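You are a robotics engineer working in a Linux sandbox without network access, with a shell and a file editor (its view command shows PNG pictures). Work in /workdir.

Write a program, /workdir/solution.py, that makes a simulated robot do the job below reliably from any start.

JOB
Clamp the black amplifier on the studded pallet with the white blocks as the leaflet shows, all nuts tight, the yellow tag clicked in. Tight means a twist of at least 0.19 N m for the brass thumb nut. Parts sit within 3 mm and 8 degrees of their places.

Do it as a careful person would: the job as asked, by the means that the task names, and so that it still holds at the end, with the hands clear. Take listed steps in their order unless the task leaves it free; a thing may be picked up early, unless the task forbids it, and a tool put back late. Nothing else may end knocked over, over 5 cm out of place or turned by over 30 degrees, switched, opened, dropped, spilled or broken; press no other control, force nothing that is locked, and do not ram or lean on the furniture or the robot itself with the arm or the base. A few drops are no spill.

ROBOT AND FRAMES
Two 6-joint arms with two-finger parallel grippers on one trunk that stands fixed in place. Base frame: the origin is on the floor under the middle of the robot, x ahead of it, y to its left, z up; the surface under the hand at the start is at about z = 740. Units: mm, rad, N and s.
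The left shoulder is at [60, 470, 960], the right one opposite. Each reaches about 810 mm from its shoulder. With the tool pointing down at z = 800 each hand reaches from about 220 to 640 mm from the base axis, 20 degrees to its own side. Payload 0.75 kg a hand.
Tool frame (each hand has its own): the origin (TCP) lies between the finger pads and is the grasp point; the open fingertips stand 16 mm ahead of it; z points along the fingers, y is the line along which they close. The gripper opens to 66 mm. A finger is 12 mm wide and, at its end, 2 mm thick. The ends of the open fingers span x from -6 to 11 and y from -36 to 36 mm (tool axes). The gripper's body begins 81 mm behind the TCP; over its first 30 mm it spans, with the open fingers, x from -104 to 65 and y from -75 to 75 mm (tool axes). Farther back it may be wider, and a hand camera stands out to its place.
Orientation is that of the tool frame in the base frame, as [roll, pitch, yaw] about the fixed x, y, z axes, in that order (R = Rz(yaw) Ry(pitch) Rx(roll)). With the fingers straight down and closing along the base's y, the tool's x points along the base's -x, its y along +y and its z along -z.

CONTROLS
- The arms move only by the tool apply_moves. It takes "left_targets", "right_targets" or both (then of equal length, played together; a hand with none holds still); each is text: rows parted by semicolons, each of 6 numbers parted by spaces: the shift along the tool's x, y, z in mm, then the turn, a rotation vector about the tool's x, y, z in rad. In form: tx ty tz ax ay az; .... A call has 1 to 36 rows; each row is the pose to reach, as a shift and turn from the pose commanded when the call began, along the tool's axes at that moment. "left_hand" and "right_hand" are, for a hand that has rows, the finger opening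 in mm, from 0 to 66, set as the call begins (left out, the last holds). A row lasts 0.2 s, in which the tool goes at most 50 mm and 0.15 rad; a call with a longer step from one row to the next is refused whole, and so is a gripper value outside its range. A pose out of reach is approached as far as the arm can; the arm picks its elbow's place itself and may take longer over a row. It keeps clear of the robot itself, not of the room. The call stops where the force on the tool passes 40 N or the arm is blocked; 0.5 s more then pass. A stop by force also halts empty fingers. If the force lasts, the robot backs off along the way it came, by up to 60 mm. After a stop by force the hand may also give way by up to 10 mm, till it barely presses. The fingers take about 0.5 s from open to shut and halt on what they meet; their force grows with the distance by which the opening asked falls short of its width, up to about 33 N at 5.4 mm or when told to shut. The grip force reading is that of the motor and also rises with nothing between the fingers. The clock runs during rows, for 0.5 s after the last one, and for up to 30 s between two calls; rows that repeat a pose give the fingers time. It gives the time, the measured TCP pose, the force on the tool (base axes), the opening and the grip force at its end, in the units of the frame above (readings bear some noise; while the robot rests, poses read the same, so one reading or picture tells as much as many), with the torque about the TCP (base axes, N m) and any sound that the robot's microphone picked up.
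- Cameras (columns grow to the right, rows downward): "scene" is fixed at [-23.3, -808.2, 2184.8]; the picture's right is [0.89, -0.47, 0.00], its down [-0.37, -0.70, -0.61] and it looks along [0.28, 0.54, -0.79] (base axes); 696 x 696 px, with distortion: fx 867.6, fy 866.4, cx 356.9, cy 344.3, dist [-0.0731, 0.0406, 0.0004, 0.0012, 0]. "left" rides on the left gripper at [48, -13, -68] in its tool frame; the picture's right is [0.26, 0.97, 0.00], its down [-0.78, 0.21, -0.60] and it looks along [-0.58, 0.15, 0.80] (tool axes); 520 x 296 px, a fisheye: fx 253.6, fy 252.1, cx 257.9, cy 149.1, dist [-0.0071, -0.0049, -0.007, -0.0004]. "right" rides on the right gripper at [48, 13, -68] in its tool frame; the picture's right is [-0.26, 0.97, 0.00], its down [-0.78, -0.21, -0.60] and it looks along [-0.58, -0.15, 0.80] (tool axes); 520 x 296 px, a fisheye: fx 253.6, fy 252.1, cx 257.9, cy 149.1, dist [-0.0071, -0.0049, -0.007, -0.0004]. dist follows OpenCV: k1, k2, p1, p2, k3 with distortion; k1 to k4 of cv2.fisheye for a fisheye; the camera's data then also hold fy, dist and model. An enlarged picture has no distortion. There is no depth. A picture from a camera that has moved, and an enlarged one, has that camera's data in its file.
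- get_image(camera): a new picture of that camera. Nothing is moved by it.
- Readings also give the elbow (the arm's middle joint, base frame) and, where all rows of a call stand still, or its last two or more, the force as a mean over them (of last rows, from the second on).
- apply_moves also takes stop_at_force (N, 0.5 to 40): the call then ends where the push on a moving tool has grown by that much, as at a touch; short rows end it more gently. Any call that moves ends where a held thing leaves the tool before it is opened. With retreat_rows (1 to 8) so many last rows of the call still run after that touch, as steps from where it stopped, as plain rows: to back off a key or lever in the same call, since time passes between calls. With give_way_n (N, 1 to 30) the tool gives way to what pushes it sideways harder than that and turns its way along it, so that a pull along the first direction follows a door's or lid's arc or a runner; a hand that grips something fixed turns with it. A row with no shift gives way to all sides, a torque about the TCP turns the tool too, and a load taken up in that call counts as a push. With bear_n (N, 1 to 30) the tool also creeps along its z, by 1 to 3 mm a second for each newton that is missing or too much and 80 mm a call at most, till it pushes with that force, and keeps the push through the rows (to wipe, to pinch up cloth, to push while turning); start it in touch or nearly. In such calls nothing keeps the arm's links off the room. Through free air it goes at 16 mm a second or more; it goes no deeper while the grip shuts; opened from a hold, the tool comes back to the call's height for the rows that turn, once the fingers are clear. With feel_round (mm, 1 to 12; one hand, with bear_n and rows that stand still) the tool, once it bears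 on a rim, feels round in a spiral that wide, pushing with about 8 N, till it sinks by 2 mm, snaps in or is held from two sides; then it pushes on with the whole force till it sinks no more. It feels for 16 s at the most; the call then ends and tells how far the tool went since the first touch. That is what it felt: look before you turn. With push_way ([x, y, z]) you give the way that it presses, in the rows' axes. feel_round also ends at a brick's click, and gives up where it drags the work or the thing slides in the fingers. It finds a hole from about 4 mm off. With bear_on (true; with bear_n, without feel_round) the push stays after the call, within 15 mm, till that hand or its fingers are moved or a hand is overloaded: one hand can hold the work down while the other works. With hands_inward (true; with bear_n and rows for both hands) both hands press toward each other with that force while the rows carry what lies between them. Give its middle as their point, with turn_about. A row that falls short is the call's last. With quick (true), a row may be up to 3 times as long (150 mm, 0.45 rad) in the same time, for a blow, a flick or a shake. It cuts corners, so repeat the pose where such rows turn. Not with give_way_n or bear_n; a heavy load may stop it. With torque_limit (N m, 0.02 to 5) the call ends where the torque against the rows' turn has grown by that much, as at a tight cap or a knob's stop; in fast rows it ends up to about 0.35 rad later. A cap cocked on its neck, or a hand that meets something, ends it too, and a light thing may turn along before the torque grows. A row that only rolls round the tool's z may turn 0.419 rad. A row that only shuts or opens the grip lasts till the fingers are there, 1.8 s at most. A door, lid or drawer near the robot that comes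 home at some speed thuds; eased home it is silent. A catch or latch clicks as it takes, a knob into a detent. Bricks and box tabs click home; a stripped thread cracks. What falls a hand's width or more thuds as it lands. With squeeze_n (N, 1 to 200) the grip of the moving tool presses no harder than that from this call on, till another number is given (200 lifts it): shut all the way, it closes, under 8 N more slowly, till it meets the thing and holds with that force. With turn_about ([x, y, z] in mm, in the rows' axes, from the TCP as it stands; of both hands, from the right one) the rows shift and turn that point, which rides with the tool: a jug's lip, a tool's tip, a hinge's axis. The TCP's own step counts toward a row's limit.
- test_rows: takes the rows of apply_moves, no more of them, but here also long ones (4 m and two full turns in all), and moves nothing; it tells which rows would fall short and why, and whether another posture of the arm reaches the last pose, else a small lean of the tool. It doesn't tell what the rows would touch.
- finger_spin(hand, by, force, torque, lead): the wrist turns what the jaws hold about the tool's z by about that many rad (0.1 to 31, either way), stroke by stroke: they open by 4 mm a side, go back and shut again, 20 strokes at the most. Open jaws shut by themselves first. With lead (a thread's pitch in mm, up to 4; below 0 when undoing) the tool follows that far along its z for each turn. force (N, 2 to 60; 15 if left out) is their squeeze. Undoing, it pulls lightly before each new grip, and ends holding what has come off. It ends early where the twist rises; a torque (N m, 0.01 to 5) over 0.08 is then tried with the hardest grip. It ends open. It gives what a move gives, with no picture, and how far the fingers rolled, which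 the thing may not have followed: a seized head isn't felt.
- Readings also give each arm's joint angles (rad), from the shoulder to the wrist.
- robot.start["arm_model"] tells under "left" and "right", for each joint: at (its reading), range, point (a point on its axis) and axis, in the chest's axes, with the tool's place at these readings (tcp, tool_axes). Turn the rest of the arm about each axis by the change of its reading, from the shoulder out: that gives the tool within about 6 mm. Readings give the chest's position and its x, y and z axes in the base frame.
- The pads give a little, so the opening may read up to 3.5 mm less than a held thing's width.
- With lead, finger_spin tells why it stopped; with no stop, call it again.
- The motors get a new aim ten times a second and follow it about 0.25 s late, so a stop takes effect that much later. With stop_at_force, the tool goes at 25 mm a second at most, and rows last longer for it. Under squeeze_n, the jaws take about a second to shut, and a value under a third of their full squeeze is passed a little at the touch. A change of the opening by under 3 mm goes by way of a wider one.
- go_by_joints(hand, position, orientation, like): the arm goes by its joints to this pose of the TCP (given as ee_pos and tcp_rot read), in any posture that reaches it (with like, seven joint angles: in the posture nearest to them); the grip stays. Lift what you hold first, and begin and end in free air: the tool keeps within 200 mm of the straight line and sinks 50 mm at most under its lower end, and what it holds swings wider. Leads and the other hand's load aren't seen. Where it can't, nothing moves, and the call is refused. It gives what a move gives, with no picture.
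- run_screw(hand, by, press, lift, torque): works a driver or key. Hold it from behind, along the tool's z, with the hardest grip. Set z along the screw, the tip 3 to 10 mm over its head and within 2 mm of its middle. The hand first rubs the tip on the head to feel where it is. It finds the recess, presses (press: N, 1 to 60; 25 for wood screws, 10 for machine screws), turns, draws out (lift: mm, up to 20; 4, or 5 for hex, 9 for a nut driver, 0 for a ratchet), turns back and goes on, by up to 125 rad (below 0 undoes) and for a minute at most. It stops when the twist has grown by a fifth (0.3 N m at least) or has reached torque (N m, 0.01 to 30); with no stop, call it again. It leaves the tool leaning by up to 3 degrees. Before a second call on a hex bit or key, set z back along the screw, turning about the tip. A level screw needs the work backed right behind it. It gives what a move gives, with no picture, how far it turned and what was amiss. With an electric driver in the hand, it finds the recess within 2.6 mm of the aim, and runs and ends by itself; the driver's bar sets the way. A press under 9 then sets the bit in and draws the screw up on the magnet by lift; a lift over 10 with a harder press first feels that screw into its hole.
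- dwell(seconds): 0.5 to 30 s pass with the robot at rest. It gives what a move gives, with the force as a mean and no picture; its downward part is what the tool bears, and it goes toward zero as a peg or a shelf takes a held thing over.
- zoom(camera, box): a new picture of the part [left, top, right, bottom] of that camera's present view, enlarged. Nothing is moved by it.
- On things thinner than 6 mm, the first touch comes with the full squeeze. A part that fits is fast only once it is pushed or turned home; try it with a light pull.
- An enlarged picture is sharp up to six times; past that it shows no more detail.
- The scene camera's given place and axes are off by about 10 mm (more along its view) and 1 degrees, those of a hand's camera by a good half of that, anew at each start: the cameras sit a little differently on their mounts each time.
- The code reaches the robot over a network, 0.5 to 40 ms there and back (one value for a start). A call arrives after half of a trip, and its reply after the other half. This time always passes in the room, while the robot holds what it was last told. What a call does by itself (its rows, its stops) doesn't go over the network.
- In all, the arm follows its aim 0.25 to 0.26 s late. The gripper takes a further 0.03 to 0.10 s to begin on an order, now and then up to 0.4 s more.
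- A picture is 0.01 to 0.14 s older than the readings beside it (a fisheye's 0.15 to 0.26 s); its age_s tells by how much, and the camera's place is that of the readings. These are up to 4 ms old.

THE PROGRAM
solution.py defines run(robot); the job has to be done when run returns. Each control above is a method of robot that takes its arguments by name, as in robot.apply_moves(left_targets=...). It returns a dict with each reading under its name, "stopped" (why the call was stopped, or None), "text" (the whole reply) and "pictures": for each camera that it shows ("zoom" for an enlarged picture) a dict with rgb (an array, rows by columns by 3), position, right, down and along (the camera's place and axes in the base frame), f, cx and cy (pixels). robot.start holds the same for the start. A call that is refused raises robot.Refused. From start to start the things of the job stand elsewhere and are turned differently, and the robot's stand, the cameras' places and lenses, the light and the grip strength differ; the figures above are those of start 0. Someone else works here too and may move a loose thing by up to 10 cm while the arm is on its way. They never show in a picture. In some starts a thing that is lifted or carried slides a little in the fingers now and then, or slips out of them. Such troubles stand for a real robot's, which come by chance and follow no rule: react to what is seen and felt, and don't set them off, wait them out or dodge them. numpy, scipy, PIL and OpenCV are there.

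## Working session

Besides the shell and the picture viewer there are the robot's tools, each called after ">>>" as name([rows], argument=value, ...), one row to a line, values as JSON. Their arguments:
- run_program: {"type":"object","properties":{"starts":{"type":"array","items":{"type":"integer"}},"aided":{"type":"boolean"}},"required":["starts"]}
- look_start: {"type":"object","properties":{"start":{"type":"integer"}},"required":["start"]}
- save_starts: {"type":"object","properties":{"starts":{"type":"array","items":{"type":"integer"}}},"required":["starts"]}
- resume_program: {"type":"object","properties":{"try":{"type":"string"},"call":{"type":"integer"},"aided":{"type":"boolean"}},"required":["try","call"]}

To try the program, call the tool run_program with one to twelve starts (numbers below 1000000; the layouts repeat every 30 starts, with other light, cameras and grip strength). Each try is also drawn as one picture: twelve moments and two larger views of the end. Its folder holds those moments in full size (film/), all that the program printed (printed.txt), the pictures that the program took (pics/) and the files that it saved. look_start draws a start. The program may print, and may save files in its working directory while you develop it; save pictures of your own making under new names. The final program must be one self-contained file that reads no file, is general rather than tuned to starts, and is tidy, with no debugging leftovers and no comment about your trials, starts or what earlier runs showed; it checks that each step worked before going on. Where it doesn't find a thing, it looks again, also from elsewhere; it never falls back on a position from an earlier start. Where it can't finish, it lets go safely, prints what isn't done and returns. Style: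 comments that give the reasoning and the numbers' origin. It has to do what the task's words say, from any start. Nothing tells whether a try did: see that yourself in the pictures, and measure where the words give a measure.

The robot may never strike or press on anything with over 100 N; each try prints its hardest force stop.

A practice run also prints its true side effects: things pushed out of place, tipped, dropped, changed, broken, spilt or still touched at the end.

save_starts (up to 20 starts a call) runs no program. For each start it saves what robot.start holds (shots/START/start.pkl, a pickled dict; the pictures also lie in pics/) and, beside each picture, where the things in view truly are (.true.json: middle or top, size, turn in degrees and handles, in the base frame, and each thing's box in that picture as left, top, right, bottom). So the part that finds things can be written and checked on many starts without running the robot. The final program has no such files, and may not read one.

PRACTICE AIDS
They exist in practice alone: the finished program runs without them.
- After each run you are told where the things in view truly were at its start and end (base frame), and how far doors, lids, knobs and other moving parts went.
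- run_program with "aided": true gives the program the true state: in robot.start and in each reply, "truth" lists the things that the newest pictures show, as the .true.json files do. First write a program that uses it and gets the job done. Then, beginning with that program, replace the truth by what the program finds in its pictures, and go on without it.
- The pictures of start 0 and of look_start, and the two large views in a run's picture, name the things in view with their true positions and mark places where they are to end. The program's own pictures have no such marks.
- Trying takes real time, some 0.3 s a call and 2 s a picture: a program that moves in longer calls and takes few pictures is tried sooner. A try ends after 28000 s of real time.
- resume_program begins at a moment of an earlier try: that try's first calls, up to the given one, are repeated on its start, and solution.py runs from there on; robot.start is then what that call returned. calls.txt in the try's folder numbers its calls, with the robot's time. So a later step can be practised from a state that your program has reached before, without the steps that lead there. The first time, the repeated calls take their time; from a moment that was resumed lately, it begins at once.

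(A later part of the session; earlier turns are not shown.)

```bash
cd /workdir; ls; ls src dev runs; wc -l src/*
```

```text
dev
pics
runs
shots
solution.py
src
start0
dev:
a.png
b.png
basic.py
build.sh
cad.py
cad_amplifier.png
cad_block.png
cad_nut.png
cad_pallet.py
cad_parts.py
cad_rest.png
cad_tag.png
debug.py
e1.py
e2.py
e3.py
e4.py
e5.py
e_common.py
kin.py
lay.py
leaf.png
lib.py
m0.png
m12.png
m24.png
mont.py
pal.pkl
rect.py
scn.py
show.py
showlog.py
t1.pkl
t1.py
t10.py
t11.py
t12.py
t13.py
t2.py
t3.py
t4.py
t5.py
t6.py
t7.py
t8.py
t9.py

runs:
002_start1
004_start24
005_start4
005_start9
006_start3
007_start18
007_start20
007_start24
008_start3
009_start2
010_start2
011_start2
012_start2
013_start24
014_start24
015_start24
016_start24
017_start24

src:
00_geometry.py
10_shapes.py
20_vision.py
25_fingers.py
30_arm.py
35_calibration.py
40_parts.py
50_room.py
   93 src/00_geometry.py
  207 src/10_shapes.py
  188 src/20_vision.py
   41 src/25_fingers.py
  199 src/30_arm.py
   96 src/35_calibration.py
   60 src/40_parts.py
  204 src/50_room.py
 1088 total
```

```bash
cd /workdir; cat src/00_geometry.py src/10_shapes.py src/20_vision.py src/25_fingers.py
```

```text
import collections
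import functools
import itertools

import cv2
import numpy as np
from numpy.linalg import inv, norm
from scipy.spatial.transform import Rotation

# ---------------------------------------------------------------------------
# Rigid motions. Poses are 4 x 4 matrices; lengths are in mm, angles in rad.
# ---------------------------------------------------------------------------

DEG = np.pi / 180


def pose(position=(0, 0, 0), rotation=np.eye(3)):
    T = np.eye(4)
    T[:3, :3], T[:3, 3] = rotation, position
    return T


def rot_x(a):
    c, s = np.cos(a), np.sin(a)
    return np.array([[1, 0, 0], [0, c, -s], [0, s, c]])


def rot_y(a):
    c, s = np.cos(a), np.sin(a)
    return np.array([[c, 0, s], [0, 1, 0], [-s, 0, c]])


def rot_z(a):
    c, s = np.cos(a), np.sin(a)
    return np.array([[c, -s, 0], [s, c, 0], [0, 0, 1]])


def flat(x, y, z, yaw=0.0):
    """The pose of something that stands level."""
    return pose((x, y, z), rot_z(yaw))


def yaw_of(T):
    return np.arctan2(T[1, 0], T[0, 0])


def tilt_of(T):
    return np.arccos(np.clip(T[2, 2], -1, 1))


def wrap(a):
    return (a + np.pi) % (2 * np.pi) - np.pi


def motion(step):
    """The pose made of a shift and a rotation vector (six numbers)."""
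    return pose(step[:3], cv2.Rodrigues(np.array(step[3:], float))[0])


def step_of(T):
    """The inverse of motion()."""
    return np.r_[T[:3, 3], Rotation.from_matrix(T[:3, :3]).as_rotvec()]


def apply(T, points):
    return np.asarray(points, float) @ T[:3, :3].T + T[:3, 3]


def shifted(T, shift):
    """T moved along the axes of the frame that it is given in."""
    return pose(T[:3, 3] + shift, T[:3, :3])


def lifted(T, height):
    return shifted(T, (0, 0, height))


def adjoint(T):
    """Carries a small step from the frame T to the frame that T is given in."""
    R, p = T[:3, :3], T[:3, 3]
    return np.block([[R, np.cross(p, R.T).T], [np.zeros((3, 3)), R]])


def spread(mm, degrees):
    """Covariance of a step from its standard deviations (one or three each)."""
    return np.diag(np.r_[np.ones(3) * mm, np.ones(3) * DEG * degrees] ** 2)


def carried(T, covariance):
    A = adjoint(T)
    return A @ covariance @ A.T


# ---------------------------------------------------------------------------
# Shapes: solids for sight lines and clearance, and edges for pose fitting.
# ---------------------------------------------------------------------------

LIGHT, YELLOW = 0, 1        # the two picture channels in which edges are sought
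UP = np.array([0.0, 0.0, 1.0])


class Shape:
    """A union of boxes and upright cylinders, with marks on their top faces.

    outline is (channel, sign): how the thing differs from what lies behind it.
    """

    def __init__(self, boxes=(), cylinders=(), outline=(LIGHT, 1), pitch=2.0):
        self.boxes = np.array(boxes, float).reshape(-1, 2, 3)           # low, high corner
        self.cylinders = np.array(cylinders, float).reshape(-1, 5)      # x, y, r, low z, high z
        self.outline, self.pitch = outline, pitch
        # No point of it is farther from its origin than this.
        self.extent = max([norm(abs(box).max(0)) for box in self.boxes]
                          + [np.hypot(np.hypot(x, y) + r, high) for x, y, r, _, high in self.cylinders])
        # A row: point, the normals of the two faces that meet there, mark, outline sign.
        self.samples = np.zeros((0, 11))
        self.sides = []

    def _add(self, points, first, second, mark, sign=None):
        rows = np.full((len(points), 11), float(self.outline[1] if sign is None else sign))
        rows[:, :3], rows[:, 3:6], rows[:, 6:9], rows[:, 9] = points, first, second, mark
        if not mark:
            # Where two solids join flush there is no edge to be seen.
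            aside = 0.3 * (rows[:, 3:6] - rows[:, 6:9])
            rows = rows[(self.distance(points + aside) > 0.1) & (self.distance(points - aside) > 0.1)]
        self.samples = np.vstack([self.samples, rows])

    def line(self, a, b, first, second, mark=0):
        a, b = np.array(a, float), np.array(b, float)
        count = max(2, int(norm(b - a) / self.pitch))
        self._add(a + np.outer((np.arange(count) + 0.5) / count, b - a), first, second, mark)

    def circle(self, centre, radius, face=UP, mark=0, sign=None, arc=(0, 2 * np.pi)):
        """mark is 1 where the inside is lighter, -1 where it is darker."""
        count = max(12, int(radius * (arc[1] - arc[0]) / min(self.pitch, 3)))
        angle = arc[0] + (arc[1] - arc[0]) * (np.arange(count) + 0.5) / count
        outward = np.c_[np.cos(angle), np.sin(angle), 0 * angle]
        self._add(np.array(centre) + radius * outward, face, outward, mark, sign)

    def rectangle(self, x0, x1, y0, y1, z, mark, sides=(0, 1, 2, 3)):
        corners = [(x0, y0, z), (x1, y0, z), (x1, y1, z), (x0, y1, z), (x0, y0, z)]
        outward = [(0, -1, 0), (1, 0, 0), (0, 1, 0), (-1, 0, 0)]
        for i in sides:
            self.line(corners[i], corners[i + 1], UP, outward[i], mark)

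    def box_edges(self, box, top_only=False):
        axes = np.eye(3)
        for (i, j, k), (s, t) in itertools.product([(2, 0, 1), (2, 1, 0), (0, 1, 2)],
                                                   itertools.product((0, 1), repeat=2)):
            if top_only and (i != 2 or s == 0):
                continue
            a = np.zeros(3)
            a[i], a[j], a[k] = box[s][i], box[t][j], box[0][k] + 0.8     # corners are rounded
            b = a.copy()
            b[k] = box[1][k] - 0.8
            self.line(a, b, axes[i] * (2 * s - 1), axes[j] * (2 * t - 1))

    def distance(self, points):
        """Signed distance of the points from the nearest solid."""
        points = np.asarray(points, float)
        best = np.full(points.shape[:-1], 1e6)
        for low, high in self.boxes:
            d = np.maximum(low - points, points - high)
            best = np.minimum(best, norm(np.maximum(d, 0), axis=-1) + np.minimum(d.max(-1), 0))
        for x, y, r, low, high in self.cylinders:
            a = np.hypot(points[..., 0] - x, points[..., 1] - y) - r
            b = np.maximum(low - points[..., 2], points[..., 2] - high)
            best = np.minimum(best, np.hypot(np.maximum(a, 0), np.maximum(b, 0))
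                              + np.minimum(np.maximum(a, b), 0))
        return best

    def hides(self, points, eye, grow=-0.15):
        """Which of the points lie behind a solid (grown by so much) as seen from eye."""
        ray = eye - points
        ray[abs(ray) < 1e-9] = 1e-9
        hidden = np.zeros(len(points), bool)
        for low, high in self.boxes:
            a, b = (low - grow - points) / ray, (high + grow - points) / ray
            hidden |= np.maximum(np.minimum(a, b).max(1), 0) < np.minimum(np.maximum(a, b).min(1), 1)
        length2 = (ray[:, :2] ** 2).sum(1)
        for x, y, r, low, high in self.cylinders:
            off = points[:, :2] - (x, y)
            middle = -(off * ray[:, :2]).sum(1) / length2
            half = np.sqrt(np.maximum(middle ** 2 - ((off ** 2).sum(1) - (r + grow) ** 2) / length2, 0))
            a, b = (low - grow - points[:, 2]) / ray[:, 2], (high + grow - points[:, 2]) / ray[:, 2]
            hidden |= (np.maximum(np.maximum(middle - half, np.minimum(a, b)), 0)
                       < np.minimum(np.minimum(middle + half, np.maximum(a, b)), 1))
        return hidden

    def edges(self, eye):
        """Visible edge points: point, tangent, way to the telling side, channel, sign."""
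        point, first, second, signs = np.split(self.samples, [3, 6, 9], axis=1)
        mark, sign = signs.T
        view = eye - point
        view /= norm(view, axis=1)[:, None]
        facing1, facing2 = (first * view).sum(1), (second * view).sum(1)
        front1, front2 = facing1 > 0, facing2 > 0
        crease = front1 & front2
        # Light falls from above, so a top face is the lighter one at a crease.
        keep = np.where(mark != 0, facing1 > 0.15,
                        np.where(crease, (first[:, 2] > 0.5) & (np.minimum(facing1, facing2) > 0.1),
                                 front1 | front2))
        inward = np.where(front1[:, None], -second, -first)
        channel = np.where((mark != 0) | crease, LIGHT, self.outline[0])
        sign = np.where(mark != 0, mark, np.where(crease, 1, sign))
        rows = [np.c_[point, np.cross(first, second), inward, channel, sign][keep]]
        for x, y, r, low, high, side_channel, side_sign in self.sides:
            towards = eye[:2] - (x, y)
            heights = np.linspace(low, high, max(3, int((high - low) / min(self.pitch, 2))))
            for s in (1, -1):
                a = np.arctan2(towards[1], towards[0]) + s * np.arccos(min(1, r / norm(towards)))
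                row = [x + r * np.cos(a), y + r * np.sin(a), 0, 0, 0, 1, -np.cos(a), -np.sin(a), 0,
                       side_channel, side_sign]
                rows.append(np.tile(row, (len(heights), 1)))
                rows[-1][:, 2] = heights
        rows = np.vstack(rows)
        return rows[~self.hides(rows[:, :3], eye)]


# All sizes below were measured in enlarged pictures of the things. A part's frame
# lies in the middle of its underside; the pallet's lies in the middle of its top
# face, with x towards its tab.

PLATE = 12.0                                    # the pallet's top above the table
STUDS = [(x, y) for x in (42.0, -42.0) for y in (49.3, -49.3)]
STUD_TOP, PIN_TOP, RING_TOP = 32.0, 8.0, 6.0
PINS = [(x, y) for x in (66.0, -66.0) for y in (16.0, -16.0)]
RING = (108.0, -78.0)
BLOCK_HOLE, BLOCK_TOP, NUT_TOP, TAG_TOP = -5.45, 17.6, 29.0, 16.0
REST_SEAT, AMP_TOP = 9.0, 26.8


def pallet_shape():
    shape = Shape([[(-140, -137, -PLATE), (140, 137, 0)], [(139, -13.8, -PLATE), (153.5, 18.1, 0)]],
                  [(x, y, 3, 0, STUD_TOP) for x, y in STUDS] + [(x, y, 3, 0, PIN_TOP) for x, y in PINS]
                  + [(*RING, 17, 0, RING_TOP)], pitch=5.0)
    for box in shape.boxes:
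        shape.box_edges(box, top_only=True)
    shape.rectangle(-138, 150, 1.45, 2.95, 0, -1, sides=(0, 2))         # the scribed line
    for y in (117.5, -117.5):                                           # the hand slots
        shape.rectangle(-54, 50, y - 8.9, y + 8.9, 0, -1, sides=(0, 2))
        shape.rectangle(-59, 50, y - 4, y + 4, 0, -1, sides=(3,))
        shape.circle((50, y, 0), 8.9, mark=-1, arc=(-1.5, 1.5))
    shape.circle((*RING, RING_TOP), 17, sign=-1)                        # the ring is grey
    shape.circle((*RING, 0.4), 17, face=-UP, sign=-1)
    shape.sides = [(x, y, 3, 3, STUD_TOP - 2, LIGHT, -1) for x, y in STUDS]
    return shape


def rest_shape():
    shape = Shape([[(-16, -36, 0), (16, 36, 8.8)], [(8, -36, 0), (16, 36, 18.8)],
                   [(-1.8, -36, 0), (16, -28, 18.8)], [(-1.8, 28, 0), (16, 36, 18.8)]],
                  outline=(YELLOW, -1))
    for box in shape.boxes:
        shape.box_edges(box)
    for y in (16, -16):
        shape.circle((-2, y, 8.8), 3.5, mark=-1)
    return shape


def amplifier_shape():
    shape = Shape([[(-75, -27, 0), (75, 27, AMP_TOP)], [(-63.9, -42.4, 0), (63.9, 42.4, 2.5)]],
                  outline=(LIGHT, -1), pitch=3.0)
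    for box in shape.boxes:
        shape.box_edges(box)
    shape.rectangle(13.5, 69.7, -22.6, 22.6, AMP_TOP, 1)                # the label
    return shape


def block_shape():
    shape = Shape([[(-21, -13, 0), (21, 0.9, BLOCK_TOP)], [(-21, -13, 12.5), (21, 13, BLOCK_TOP)]],
                  outline=(LIGHT, 0), pitch=1.5)
    for box in shape.boxes:
        shape.box_edges(box)
    for radius in (3.3, 5.22):                                          # the bore and its sleeve
        shape.circle((0, BLOCK_HOLE, BLOCK_TOP), radius, mark=-1)
    return shape


def nut_shape():
    shape = Shape(cylinders=[(0, 0, 12.4, 19.9, 28.3), (0, 0, 11.6, 20, NUT_TOP), (0, 0, 6.3, 0, 20)],
                  outline=(YELLOW, 1), pitch=1.5)
    shape.circle((0, 0, NUT_TOP), 11.6)
    shape.circle((0, 0, 19.9), 12.4, face=-UP)
    shape.circle((0, 0, 0), 6.3, face=-UP)
    shape.circle((0, 0, NUT_TOP), 3.3, mark=-1)
    shape.sides = [(0, 0, 12.4, 21, 27.5, YELLOW, 1), (0, 0, 6.3, 1, 19, YELLOW, 1)]
    return shape


def tag_shape():
    shape = Shape(cylinders=[(0, 0, 13, 0.7, 15.3), (0, 0, 12.3, 0, TAG_TOP)], outline=(YELLOW, 1), pitch=1.5)
    shape.circle((0, 0, 15.4), 12.9)
    shape.circle((0, 0, 0.7), 13, face=-UP)
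    shape.circle((0, 0, TAG_TOP), 7.5, mark=-1)                         # the printed ring
    shape.circle((0, 0, TAG_TOP), 6.0, mark=1)
    shape.sides = [(0, 0, 13, 2, 14, YELLOW, 1)]
    return shape


# ---------------------------------------------------------------------------
# Pictures, and fitting a shape's edges to them.
# ---------------------------------------------------------------------------

def sample(image, pixels):
    """Bilinear values of an image at an n x m array of pixels."""
    return cv2.remap(image, pixels.astype(np.float32), None, cv2.INTER_LINEAR,
                     borderMode=cv2.BORDER_REPLICATE)


class Picture:
    """A picture with its lens model. Points are in the camera's frame."""

    def __init__(self, data):
        self.rgb = np.asarray(data["rgb"])
        self.size = np.array(self.rgb.shape[1::-1])
        self.focal = np.array([data["f"], data.get("fy", data["f"])])
        self.centre = np.array([data["cx"], data["cy"]])
        self.lens = data.get("model")
        self.dist = np.array(data.get("dist", ()), float)
        axes = np.array([data["right"], data["down"], data["along"]]).T
        self.pose = pose(data["position"], Rotation.from_matrix(axes).as_matrix())
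        # Square roots of the colours: shadows then count less and noise is even.
        r, g, b = np.sqrt(self.rgb.astype(np.float32)).transpose(2, 0, 1)
        self.channels = cv2.GaussianBlur(np.dstack([(r + g + b) / 3, (r + g) / 2 - b]), (0, 0), 0.6)
        # Where the picture shows the room; a fisheye has black corners.
        self.open = np.ones(self.rgb.shape[:2], np.uint8)
        if self.lens == "fisheye":
            rays = self.rays(np.dstack(np.meshgrid(*map(np.arange, self.size))))
            self.open[rays[..., 2] < np.cos(1.0)] = 0
        self._gradients = {}

    def _bend(self, angle):
        return angle * (1 + sum(k * angle ** (2 * i + 2) for i, k in enumerate(self.dist)))

    def _distort(self, xy):
        k1, k2, p1, p2, k3 = self.dist
        x, y = xy[..., 0], xy[..., 1]
        r2 = np.minimum(x * x + y * y, 1)
        scale = 1 + r2 * (k1 + r2 * (k2 + r2 * k3))
        return np.stack([x * scale + 2 * p1 * x * y + p2 * (r2 + 2 * x * x),
                         y * scale + 2 * p2 * x * y + p1 * (r2 + 2 * y * y)], -1)

    def project(self, points):
        if self.lens == "fisheye":
            radius = norm(points[..., :2], axis=-1) + 1e-9
            angle = np.arctan2(radius, points[..., 2])
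            bent = self._bend(np.minimum(angle, 1.3)) + np.maximum(angle - 1.3, 0)
            xy = points[..., :2] * (bent / radius)[..., None]
        else:
            xy = points[..., :2] / np.maximum(points[..., 2:], 1e-3)
            if self.lens:
                xy = self._distort(xy)
        return xy * self.focal + self.centre

    def rays(self, pixels):
        seen = (np.asarray(pixels, float) - self.centre) / self.focal
        if self.lens == "fisheye":
            radius = norm(seen, axis=-1) + 1e-9
            angle = radius.copy()
            for _ in range(4):
                angle += radius - self._bend(np.minimum(angle, 1.3))
            return np.concatenate([seen * (np.sin(angle) / radius)[..., None], np.cos(angle)[..., None]], -1)
        xy = seen.copy()
        for _ in range(4 if self.lens else 0):
            xy += seen - self._distort(xy)
        rays = np.concatenate([xy, np.ones_like(xy[..., :1])], -1)
        return rays / norm(rays, axis=-1)[..., None]

    def shows(self, pixels, margin=3):
        inside = ((pixels > margin) & (pixels < self.size - 1 - margin)).all(-1)
        index = np.clip(np.rint(pixels), 0, self.size - 1).astype(int)
        return inside & (self.open[index[..., 1], index[..., 0]] > 0)

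    def gradients(self, blur):
        """Both channels' slopes along x and y, scaled to the height of a step."""
        if blur not in self._gradients:
            image = cv2.GaussianBlur(self.channels, (0, 0), blur)
            dy, dx = np.gradient(image, axis=(0, 1))
            self._gradients[blur] = np.dstack([dx, dy]) * np.float32(2.5 * np.hypot(blur, 0.9))
        return self._gradients[blur]


class Fit:
    """A shape's pose in the camera's frame, its covariance, and how well it matches."""

    def __init__(self, T, covariance, matched, visible):
        self.T, self.covariance, self.matched, self.visible = T, covariance, matched, visible
        self.share = matched / max(visible, 1)


def edge_pixels(picture, shape, T, screens):
    """The shape's visible edge points: pixel, normal, slope by a step of T, channel, sign.

    screens are (shape, pose in the camera's frame) of things that may hide it.
    """
    rows = shape.edges(inv(T)[:3, 3])
    points = apply(T, rows[:, :3])
    pixel = picture.project(points)
    keep = picture.shows(pixel) & (points[:, 2] > 10)
    for other, place in screens:
        back = inv(place)
        keep[keep] = ~other.hides(apply(back, points[keep]), back[:3, 3], grow=1.5)
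    rows, points, pixel = rows[keep], points[keep], pixel[keep]
    by_shift = np.stack([picture.project(points + 0.01 * T[:3, i]) - pixel for i in range(3)], -1) / 0.01
    slope = np.concatenate([by_shift, np.cross(rows[:, None, :3], by_shift)], -1)
    tangent = np.einsum("nij,nj->ni", by_shift, rows[:, 3:6])
    normal = tangent[:, ::-1] * (1, -1) / (norm(tangent, axis=1)[:, None] + 1e-9)
    normal *= np.sign(np.einsum("ni,nij,nj->n", normal, by_shift, rows[:, 6:9]))[:, None]
    return pixel, normal, slope, rows[:, 9].astype(int), rows[:, 10]


def signed(values, channel, sign):
    """From both channels' slopes (n x m x 2) the one that tells; sign 0 takes any."""
    own = np.where(channel[:, None] == LIGHT, values[..., 0], values[..., 1]) * sign[:, None]
    return np.where(sign[:, None] == 0, np.hypot(values[..., 0], 1.5 * values[..., 1]), own)


def search(picture, shape, T, covariance, screens=()):
    """Roughly the pose, within the covariance, at which most edges lie on edges.

    Random steps are scored on a blurred picture; the best of them give the
    spread and the blur of the next round.
    """
    random = np.random.default_rng(0)
    for _ in range(7):
        pixel, normal, slope, channel, sign = edge_pixels(picture, shape, T, screens)
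        if len(pixel) < 12:
            break
        use = slice(None, None, 1 + len(pixel) // 160)
        pixel, normal, slope, channel, sign = pixel[use], normal[use], slope[use], channel[use], sign[use]
        reach = np.sqrt(np.einsum("ni,nij,jk,nlk,nl->n", normal, slope, covariance, slope, normal,
                                  optimize=True).mean())
        if reach < 1.2:
            break
        steps = random.multivariate_normal(np.zeros(6), covariance, 900, method="eigh")
        steps[0] = 0
        found = sample(picture.gradients(1 if reach < 4 else 2 if reach < 8 else 4),
                       pixel[:, None] + (slope @ steps.T).transpose(0, 2, 1))
        across = found[..., :2] * normal[:, None, :1] + found[..., 2:] * normal[:, None, 1:]
        strength = np.maximum(signed(across, channel, sign), 0)
        best = steps[np.argsort(-(strength / (strength + 1.5)).sum(0))[:20]]
        middle = best[:4].mean(0)
        covariance = 0.7 * (best - middle).T @ (best - middle) / len(best) + 0.05 * covariance
        T = T @ motion(middle)
    return T


def refine(picture, shape, T, expected, covariance, screens=(), radii=(6, 4, 3, 2)):
    """Least squares on the distances to the nearest fitting edges, with a prior."""
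    prior = inv(covariance)
    information, matched, visible = prior, 0, 0
    for radius in radii:
        pixel, normal, slope, channel, sign = edge_pixels(picture, shape, T, screens)
        visible = len(pixel)
        if visible < 12:
            return Fit(T, covariance, 0, visible)
        offsets = np.arange(-radius - 1, radius + 1.1, 0.5)
        profile = sample(picture.channels, pixel[:, None] + offsets[:, None] * normal[:, None])
        rise = signed(profile[:, 2:] - profile[:, :-2], channel, sign)
        before, here, after = rise[:, :-2], rise[:, 1:-1], rise[:, 2:]
        peak = (here >= before) & (here > after) & (here > 0.12)         # the grain stays below this
        place = offsets[2:-2] + 0.25 * (before - after) / np.minimum(before - 2 * here + after, -1e-6)
        # A weak ripple beside a strong edge comes from the camera's sharpening.
        merit = np.where(peak & (here > 0.25 * here.max(1, keepdims=True)), here / (np.abs(here) + 0.4), 0)
        along = np.einsum("ni,nij->nj", normal, slope)
        off_prior, step, rows = step_of(inv(expected) @ T), np.zeros(6), np.arange(visible)
        for scale in (0.5 * radius, 0.35 * radius, 0.25 * radius):
            miss = place - (along @ step)[:, None]
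            weight = merit / (1 + (miss / scale) ** 2) ** 2
            best = weight.argmax(1)
            # Neighbouring points err together, so each is trusted to 1 px only.
            weight = weight[rows, best]
            information = prior + (along.T * weight) @ along
            step = np.linalg.solve(information, along.T @ (weight * place[rows, best]) - prior @ off_prior)
        matched = int(((abs(miss[rows, best]) < 1.0) & (weight > 0)).sum())
        T = T @ motion(step)
    return Fit(T, inv(information), matched, visible)


def locate(picture, shape, expected, covariance, screens=()):
    """Fit the shape near where it is expected; the covariance is in its own frame."""
    fit = refine(picture, shape, search(picture, shape, expected, covariance, screens),
                 expected, covariance, screens)
    other = refine(picture, shape, expected, expected, covariance, screens)
    return fit if fit.share > other.share else other


class Fingers:
    """Both fingers at an opening, in the tool's frame (measured in the hand's pictures).

    Each is a wedge: 9.8 mm wide and 2 mm thick at its tip, and growing from there.
    """

    def __init__(self, opening):
        self.inner = opening / 2 + 0.1

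    def section(self, back):
        """Low and high x, inner and outer |y| at so many mm behind the tip."""
        return -1.9 - 0.355 * back, 7.9 + 0.2 * back, self.inner + 0.1 * back, self.inner + 2.06 + 0.437 * back

    def edges(self, eye):
        """Their outline, in the form of Shape.edges."""
        rows = []
        for s in (1, -1):
            def corner(back, i, j):
                section = self.section(back)
                return np.array([section[i], s * section[j], FINGER_TIP - back])
            for a, b, inward in ((corner(0, 0, 2) + (1.5, 0, 0), corner(0, 1, 2) - (1.5, 0, 0), (0, 0, -1)),
                                 (corner(2, 0, 2), corner(45, 0, 2), (1, 0, 0)),
                                 (corner(2, 1, 3), corner(30, 1, 3), (0, -s, 0))):
                rows += [[*point, *(b - a) / norm(b - a), *inward, LIGHT, -1] for point in np.linspace(a, b, 14)]
        return np.array(rows)

    def mask(self, picture, eye):
        """Strike the fingers and their knuckles from the picture's open part."""
        for s in (1, -1):
            for backs in zip(range(0, 70, 10), range(10, 80, 10)):
                corners = []
                for back in backs:
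                    x0, x1, y0, y1 = self.section(back)
                    knuckle = np.clip(back - 30, 0, 14)
                    corners += [(x, s * y, FINGER_TIP + 0.5 - back) for x in np.linspace(x0 - 0.6, x1 + 0.6, 3)
                                for y in np.linspace(y0 - 0.6, y1 + 0.6 + 1.6 * knuckle, 4)]
                points = apply(inv(eye), corners)
                points[:, 2] = np.maximum(points[:, 2], 5)
                cv2.fillConvexPoly(picture.open, cv2.convexHull(picture.project(points).astype(np.int32)), 0)
```

```bash
cd /workdir; cat src/30_arm.py src/35_calibration.py src/40_parts.py
```

```text
# ---------------------------------------------------------------------------
# An arm: its geometry, its hidden errors, and moving it in spite of friction.
# ---------------------------------------------------------------------------

# Link lengths and the elbow's offset angle, from robot.start["arm_model"].
UPPER_ARM, FOREARM, HAND, BEND = 305.86, 300.0, 199.75, 0.196
# The joints' ranges less a margin. The elbow is kept from stretching fully
# and the wrist from lining up with the forearm, where control gets poor.
JOINT_LOW = np.array([-2.9, -1.7, BEND + 0.26, -2.0, 0.25, -2.9])
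JOINT_HIGH = np.array([2.9, 1.19, 2.9, 2.0, 2.1, 2.9])
# How far each joint's aim must lead before friction lets it move (measured).
DEAD_BAND = np.array([5, 12, 7, 3, 4, 4]) * 1e-3
OPEN, FINGER_TIP = 66.0, 16.0


def forward(shoulder, q):
    base = rot_z(q[0])
    upper, fore = base @ rot_y(q[1] + BEND), base @ rot_y(q[1] + q[2])
    R = fore @ rot_z(q[3]) @ rot_y(q[4]) @ rot_z(q[5])
    return pose(shoulder + UPPER_ARM * upper[:, 2] + FOREARM * fore[:, 2] + HAND * R[:, 2], R)


def inverse(shoulder, T):
    """The elbow-up joints for one pose or many; out of reach, the elbow comes out straight."""
    x, y, z = np.moveaxis(T[..., :3, 3] - HAND * T[..., :3, 2] - shoulder, -1, 0)
    span, turn, slope = np.sqrt(x * x + y * y + z * z), np.arctan2(y, x), np.arctan2(np.hypot(x, y), z)
    near, far = (np.arccos(np.minimum(1, (a * a + span * span - b * b) / (2 * a * span)))
                 for a, b in ((UPPER_ARM, FOREARM), (FOREARM, UPPER_ARM)))
    c, s, cp, sp = (v[..., None] for v in (np.cos(turn), np.sin(turn), np.cos(slope + far), np.sin(slope + far)))
    out, side, up = c * T[..., 0, :3] + s * T[..., 1, :3], c * T[..., 1, :3] - s * T[..., 0, :3], T[..., 2, :3]
    under, along = cp * out - sp * up, sp * out + cp * up               # the tool's axes, seen by the forearm
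    return np.stack([turn, slope - near - BEND, near + far + BEND, np.arctan2(side[..., 2], under[..., 2]),
                     np.arccos(np.clip(along[..., 2], -1, 1)), np.arctan2(along[..., 1], -along[..., 0])], -1)


def pointing(position, heading, lean=0.0, roll=0.0):
    """A tool that points down, leans towards the heading, and is rolled about its own z."""
    return pose(position, rot_z(heading) @ rot_y(np.pi - lean) @ rot_z(roll))


class Arm:
    """Poses given to and by an arm are true ones: its known errors are taken out."""

    def __init__(self, robot, name):
        self.robot, self.name = robot, name
        self.side = 1 if name == "left" else -1
        self.shoulder = np.array([60.0, 470.0 * self.side, 960.0])
        # Six joint offsets, then the step by which the camera is off its mount.
        self.errors = np.zeros(12)
        self.mount = pose((47.55, -12.6 * self.side, -67.6), Rotation.from_euler(
            "ZXZ", (-90 - 14.83 * self.side, 36.64, 180), degrees=True).as_matrix())
        self.mirror = np.array([-self.side, 1, 1, -self.side, 1, -self.side])
        self.read(robot.start)
        self.aim, self.aim_known = self.q.copy(), False

    def read(self, reply):
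        self.reply = reply
        self.q = np.delete(reply[self.name + "_joint angles"], 2) * self.mirror
        self.opening = reply[self.name + "_gripper_width"]
        self.force = np.array(reply[self.name + "_wrist_force"])
        return reply

    def tool(self, q=None, errors=None):
        errors = self.errors if errors is None else errors
        return forward(self.shoulder, (self.q if q is None else q) + errors[:6])

    def eye(self, errors=None):
        """The camera's pose in the tool's frame."""
        return self.mount @ motion((self.errors if errors is None else errors)[6:])

    def joints(self, T):
        return wrap(inverse(self.shoulder, T) - self.errors[:6])

    def strain(self, T):
        """How awkward tool poses are: 0 when easy, about 1 when poor, infinite out of reach."""
        q = self.joints(T)
        elbow = q[..., 2] + min(self.errors[2], 0)
        fits = (q > JOINT_LOW).all(-1) & (q < JOINT_HIGH).all(-1) & (elbow > JOINT_LOW[2])
        lean = np.arccos(np.clip(-T[..., 2, 2], -1, 1))
        return np.where(fits, (lean / 0.8) ** 2 + np.maximum(0.75 - elbow, 0) ** 2 * 10
                        + 0.3 * (q[..., 5] / 2.9) ** 4 + 0.1 * q[..., 3] ** 2, np.inf)

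    def reaches(self, T):
        return np.isfinite(self.strain(T))

    def nearest(self, T):
        """T, drawn towards the shoulder as far as it takes to reach it."""
        inward = -rot_z(self.heading(T[:3, 3] - HAND * T[:3, 2]))[:, 0]
        return next((shifted(T, d * inward) for d in range(0, 200, 2) if self.reaches(shifted(T, d * inward))), T)

    def heading(self, point):
        return np.arctan2(point[1] - self.shoulder[1], point[0] - self.shoulder[0])

    def radius(self, point):
        return norm(np.asarray(point)[:2] - self.shoulder[:2])

    def sag(self, q):
        """How far the soft joints hang below their aim (measured; it grows with the reach)."""
        radius = self.radius(forward(self.shoulder, q)[:3, 3])
        return np.array([0, 0.042 * radius, 0.01 * radius, 0, 2, 0]) * 1e-3

    def play(self, aims, opening=None, **options):
        """Send rows that take the joints' aims through the given values."""
        for first in range(0, len(aims), 36):
            part = aims[first:first + 36]
            back = inv(forward(self.shoulder, self.aim))
            rows = [" ".join(f"{v:.5f}" for v in step_of(back @ forward(self.shoulder, q))) for q in part]
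            arguments = {self.name + "_targets": ";".join(rows), **options}
            if opening is not None:
                arguments[self.name + "_hand"] = float(np.clip(opening, 0, OPEN))
            reply = self.read(self.robot.apply_moves(**arguments))
            self.aim = part[-1]
            log("play", self.name, self.aim, self.q, options, {k: v for k, v in reply.items() if k not in ("pictures", "truth")})
            if reply["stopped"] or options.keys() & {"bear_n"} or "out of reach" in reply["text"]:
                self.lose_aim()
                break
        return reply

    def lose_aim(self):
        """The robot has changed its aim by itself; guess it from where the joints are."""
        measured = "commanded pose is now the measured one" in self.reply["text"]
        self.aim, self.aim_known = self.q - (0 if measured else self.sag(self.q)), False

    def set_aim(self):
        """Rows are relative, so a lost aim is set anew, in free air, by an absolute move."""
        if not self.aim_known:
            T = forward(self.shoulder, self.aim)
            try:
                self.read(self.robot.go_by_joints(
                    hand=self.name, position=T[:3, 3].tolist(),
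                    orientation=Rotation.from_matrix(T[:3, :3]).as_euler("xyz").tolist(),
                    like=np.insert(self.aim * self.mirror, 2, 0).tolist()))
                self.aim_known = True
            except self.robot.Refused:
                pass

    def line(self, start, end, step):
        """Aims along a straight line; the joints lead the turn, so it keeps to their ranges."""
        a, b = forward(self.shoulder, start), forward(self.shoulder, end)
        turn = abs(end - start)
        count = int(max(norm(b[:3, 3] - a[:3, 3]) / step, turn[:5].max() / 0.1,
                        (turn[3:].sum() + turn[0] + abs((end - start)[1:3].sum())) / 0.115)) + 1
        aims = []
        for s in np.arange(1, count) / count:
            between = start + s * (end - start)
            T = pose(a[:3, 3] + s * (b[:3, 3] - a[:3, 3]), forward(self.shoulder, between)[:3, :3])
            q = inverse(self.shoulder, T)
            aims.append(q if q[2] > BEND + 0.1 and abs(q - between).max() < 1 else between)
        return aims + [end]

    def go(self, *poses, step=32.0, rest=1, **options):
        """Go through the poses. Each joint's aim leads it by what its friction takes."""
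        path = [self.q]
        for T in poses:
            path += self.line(path[-1], self.joints(T), step)
        lead = np.clip(self.aim + self.sag(self.q) - self.q, -0.8 * DEAD_BAND, 0.8 * DEAD_BAND)
        aims = []
        for before, q in zip(path, path[1:]):
            lead = np.clip(lead + 12 * (q - before), -0.8 * DEAD_BAND, 0.8 * DEAD_BAND)
            aims.append(q - self.sag(q) + lead)
        return self.play(self.line(self.aim, aims[0], 48) + aims[1:] + aims[-1:] * rest, **options)

    def miss(self, T):
        """How far the tool is from T, as a step in the base's axes."""
        now = self.tool()
        return np.r_[T[:3, 3] - now[:3, 3], Rotation.from_matrix(T[:3, :3] @ now[:3, :3].T).as_rotvec()]

    def settle(self, T, within=0.8, tries=4):
        """Come to T closely: each joint that is off gets an aim just past its dead band."""
        q = self.joints(T)
        for _ in range(tries):
            miss = self.miss(T)
            if norm(miss[:2]) < within and abs(miss[2]) < 2 * within and norm(miss[3:]) < 0.012:
                break
            off = q - self.q
            lead = q - self.sag(q) + 0.8 * DEAD_BAND * np.sign(off)
            further = self.aim + 0.7 * off
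            aim = np.where(off > 0, np.maximum(lead, further), np.minimum(lead, further))
            aim = np.where(abs(off) > np.array([0.6, 0.6, 0.8, 1.5, 1.5, 3]) * 1e-3, aim, self.aim)
            if self.play(self.line(self.aim, aim, 30) + [aim] * 2)["stopped"]:
                break

    def grip(self, opening, **options):
        return self.play([self.aim] * 4, opening, **options)

    def look(self, box=None, masked=True):
        """A picture, or an enlarged part of it, with the fingers masked out."""
        if box is None:
            reply = self.robot.get_image(camera=self.name)
        else:
            reply = self.robot.zoom(camera=self.name, box=box)
        picture = Picture(reply["pictures"][self.name if box is None else "zoom"])
        log("look", self.name, self.q, self.errors, self.opening, reply["pictures"][self.name if box is None else "zoom"])
        picture.pose = self.tool() @ self.eye()
        if masked:
            Fingers(self.opening).mask(picture, self.eye())
        return picture


# ---------------------------------------------------------------------------
# Calibration. The hands truly lie up to 6 degrees from where they are read.
# Joint offsets and a misplaced camera explain that, and views of the pallet
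# and of the fingers tell both.
# ---------------------------------------------------------------------------

TABLE = 740.0
PALLET, CLOSE_UP = pallet_shape(), [130, 10, 410, 290]


def solve(residuals, x, rounds=4):
    """Gauss-Newton; gives the solution and its covariance."""
    for _ in range(rounds):
        r = residuals(x)
        J = np.array([residuals(x + step) - r for step in 1e-5 * np.eye(len(x))]).T / 1e-5
        covariance = inv(J.T @ J)
        x = x - covariance @ J.T @ r
    return x, covariance


def whitener(covariance):
    return inv(np.linalg.cholesky(covariance))


class Calibration:
    """The unknowns are both arms' errors and the pallet's x, y, z and yaw."""

    def __init__(self, arms, pallet):
        self.arms, self.views = arms, []
        self.x = self.first = np.r_[np.zeros(24), pallet[:3, 3], yaw_of(pallet)]
        arm = np.r_[np.full(6, 2 * DEG), np.full(3, 3.0), np.full(3, 0.7 * DEG)]
        self.deviation = np.r_[arm, arm, 25, 25, 1.5, 4 * DEG]
        self.covariance = np.diag(self.deviation ** 2)

    def predict(self, x, arm, q):
        """The pallet (or, without joints, the tool) in the frame of the arm's camera."""
        errors = x[:24].reshape(2, 12)[self.arms.index(arm)]
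        if q is None:
            return inv(arm.eye(errors))
        return inv(arm.tool(q, errors) @ arm.eye(errors)) @ flat(*x[24:])

    def residuals(self, x):
        parts = [W @ step_of(back @ self.predict(x, arm, q)) for arm, q, back, W in self.views]
        # A view that fits far worse than it should counts less and less.
        return np.concatenate([(x - self.first) / self.deviation]
                              + [r / (1 + r @ r / 40) ** 0.25 for r in parts])

    def add(self, arm, q, fit, slack):
        self.views.append((arm, q, inv(fit.T), whitener(fit.covariance + carried(inv(fit.T), slack))))
        self.x, self.covariance = solve(self.residuals, self.x)
        for arm, errors in zip(self.arms, self.x[:24].reshape(2, 12)):
            arm.errors = errors

    def doubt(self, arm):
        """Covariance of the pallet's pose as the arm's camera will see it."""
        back = inv(self.predict(self.x, arm, arm.q))
        J = np.array([step_of(back @ self.predict(self.x + step, arm, arm.q))
                      for step in 1e-5 * np.eye(len(self.x))]).T / 1e-5
        return J @ self.covariance @ J.T

    def view_pallet(self, arm):
        picture = arm.look()
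        fit = locate(picture, PALLET, self.predict(self.x, arm, arm.q), 2 * self.doubt(arm) + spread(1.5, 0.4))
        good = fit.share > 0.6 and fit.matched > 60
        if good:
            self.add(arm, arm.q, fit, spread(0.4, 0.1))
        log("calview", arm.name, fit.matched, fit.visible)
        return good

    def view_fingers(self, arm):
        picture = arm.look(CLOSE_UP, masked=False)
        fit = locate(picture, Fingers(arm.opening), inv(arm.mount), carried(arm.mount, spread(3, 1)))
        if fit.share > 0.7:
            self.add(arm, None, fit, spread(0.2, 0.1))
        log("calfinger", arm.name, fit.matched, fit.visible)
        return fit.share > 0.7

    def tour(self, arm):
        """Views from above the pallet in which each joint takes different angles."""
        for along, height, turn, lean, roll in ((-150, 220, 0, 0, 0), (-60, 110, 0, 0, 0), (-30, 100, 0, 0, 1.3),
                                                (0, 100, 0, 0, 2.5), (0, 100, 0.9, 0.4, 0), (20, 100, 0, 0.5, 0),
                                                (0, 100, -0.9, 0.4, 0), (0, 100, 0, 0, -2.5), (-30, 100, 0, 0, -1.3),
                                                (-170, 100, 0, 0, 0)):
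            pallet = flat(*self.x[24:])
            heading = arm.heading(pallet[:3, 3])
            for radius in np.arange(arm.radius(pallet[:3, 3]) + along, 200, -10):
                place = arm.shoulder + radius * rot_z(heading)[:, 0]
                T = pointing((*place[:2], TABLE + PLATE + height), heading + turn, lean, roll)
                if arm.reaches(shifted(T, 15 * rot_z(heading)[:, 0])):
                    arm.go(T, rest=2)
                    if along == -60:
                        self.view_fingers(arm)
                    self.view_pallet(arm)
                    break


# ---------------------------------------------------------------------------
# The kinds of parts: how each may be held, and where it belongs.
# ---------------------------------------------------------------------------

GREEN, WHITE, BLACK, BLUE, GOLD = range(1, 6)       # the classes of a pixel's colour
PAD = 3.0                                           # the fingertips' middle, along the tool's x
ACROSS_X, ACROSS_Y, ACROSS_Z = rot_z(np.pi / 2), np.eye(3), rot_x(np.pi / 2)
ALL_ROUND = [rot_z(a) for a in np.arange(12) * np.pi / 12]
TURNS = np.array([flat(0, 0, 0, a) for a in np.arange(24) * np.pi / 12])


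class Kind:
    """A hold is: the ways to close, the width there, the middle of the faces that
    are held, and how far past that the fingertips go along the part's x, y and z.
    Each gives grasps (tool poses in the part's frame) all round its closing axis.

    entry is how far above its seat the part first meets the pin, stud or wall that
    guides it, and places are its seats in the pallet's frame.
    """

    def __init__(self, name, shape, colour, holds, entry=0.0, places=(), is_round=False):
        self.name, self.shape, self.colour = name, shape, colour
        self.entry, self.places, self.is_round = entry, places, is_round
        grasps, widths = [], []
        for ways, width, middle, depth in holds:
            for way, pitch, flip in itertools.product(ways, np.arange(48) * np.pi / 24, (0, np.pi)):
                R = way @ rot_y(pitch) @ rot_z(flip)
                grasps.append(pose(middle + depth * R[:, 2], R) @ pose((-PAD, 0, -FINGER_TIP)))
                widths.append(width)
        self.grasps, self.widths = np.array(grasps), np.array(widths)
        self.points = shape.samples[::1 + len(shape.samples) // 150, :3]
        self.middle = (self.points.min(0) + self.points.max(0)) / 2
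        self.radius = norm(self.points - self.middle, axis=1).max()


REST = Kind("blue rest", rest_shape(), BLUE, [([ACROSS_X], 32, (0, 0, 6.5), (0, 4, 3.7))],
            PIN_TOP, [flat(68, 0, 0), flat(-68, 0, 0, np.pi)])
AMPLIFIER = Kind("amplifier", amplifier_shape(), BLACK, [([ACROSS_Y], 54, (0, 0, 15), (4, 0, 7))],
                 10.0, [flat(0, 0, REST_SEAT)])
BLOCK = Kind("white block", block_shape(), WHITE,
             [([ACROSS_X], 42, (0, -6, 9), (0, 3, 5)), ([ACROSS_Y], 26, (0, 0, 13.5), (4, 0, 1.5))],
             STUD_TOP, [flat(x, y, 0, np.pi * (y > 0)) @ flat(0, -BLOCK_HOLE, 0) for x, y in STUDS])
# A nut slides onto its stud's plain end till it meets the thread, 7 mm above the block.
NUT = Kind("thumb nut", nut_shape(), GOLD, [(ALL_ROUND, 24.8, (0, 0, 24.5), (2.5, 2.5, 4))],
           7.5, [flat(x, y, STUD_TOP - 7.5) for x, y in STUDS], is_round=True)
TAG = Kind("yellow tag", tag_shape(), GOLD, [(ALL_ROUND, 26, (0, 0, 11.5), (2.5, 2.5, 2.5))],
           RING_TOP, [flat(*RING, 0)], is_round=True)
STEPS = [REST, AMPLIFIER, BLOCK, NUT, TAG]          # in the leaflet's order


class Part:
    """A loose part has a pose of its own; a fitted one has a place on the pallet."""

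    def __init__(self, kind, T):
        self.kind, self.T, self.place, self.tight = kind, T, None, False

    def middle(self):
        return apply(self.T, self.kind.middle)
```

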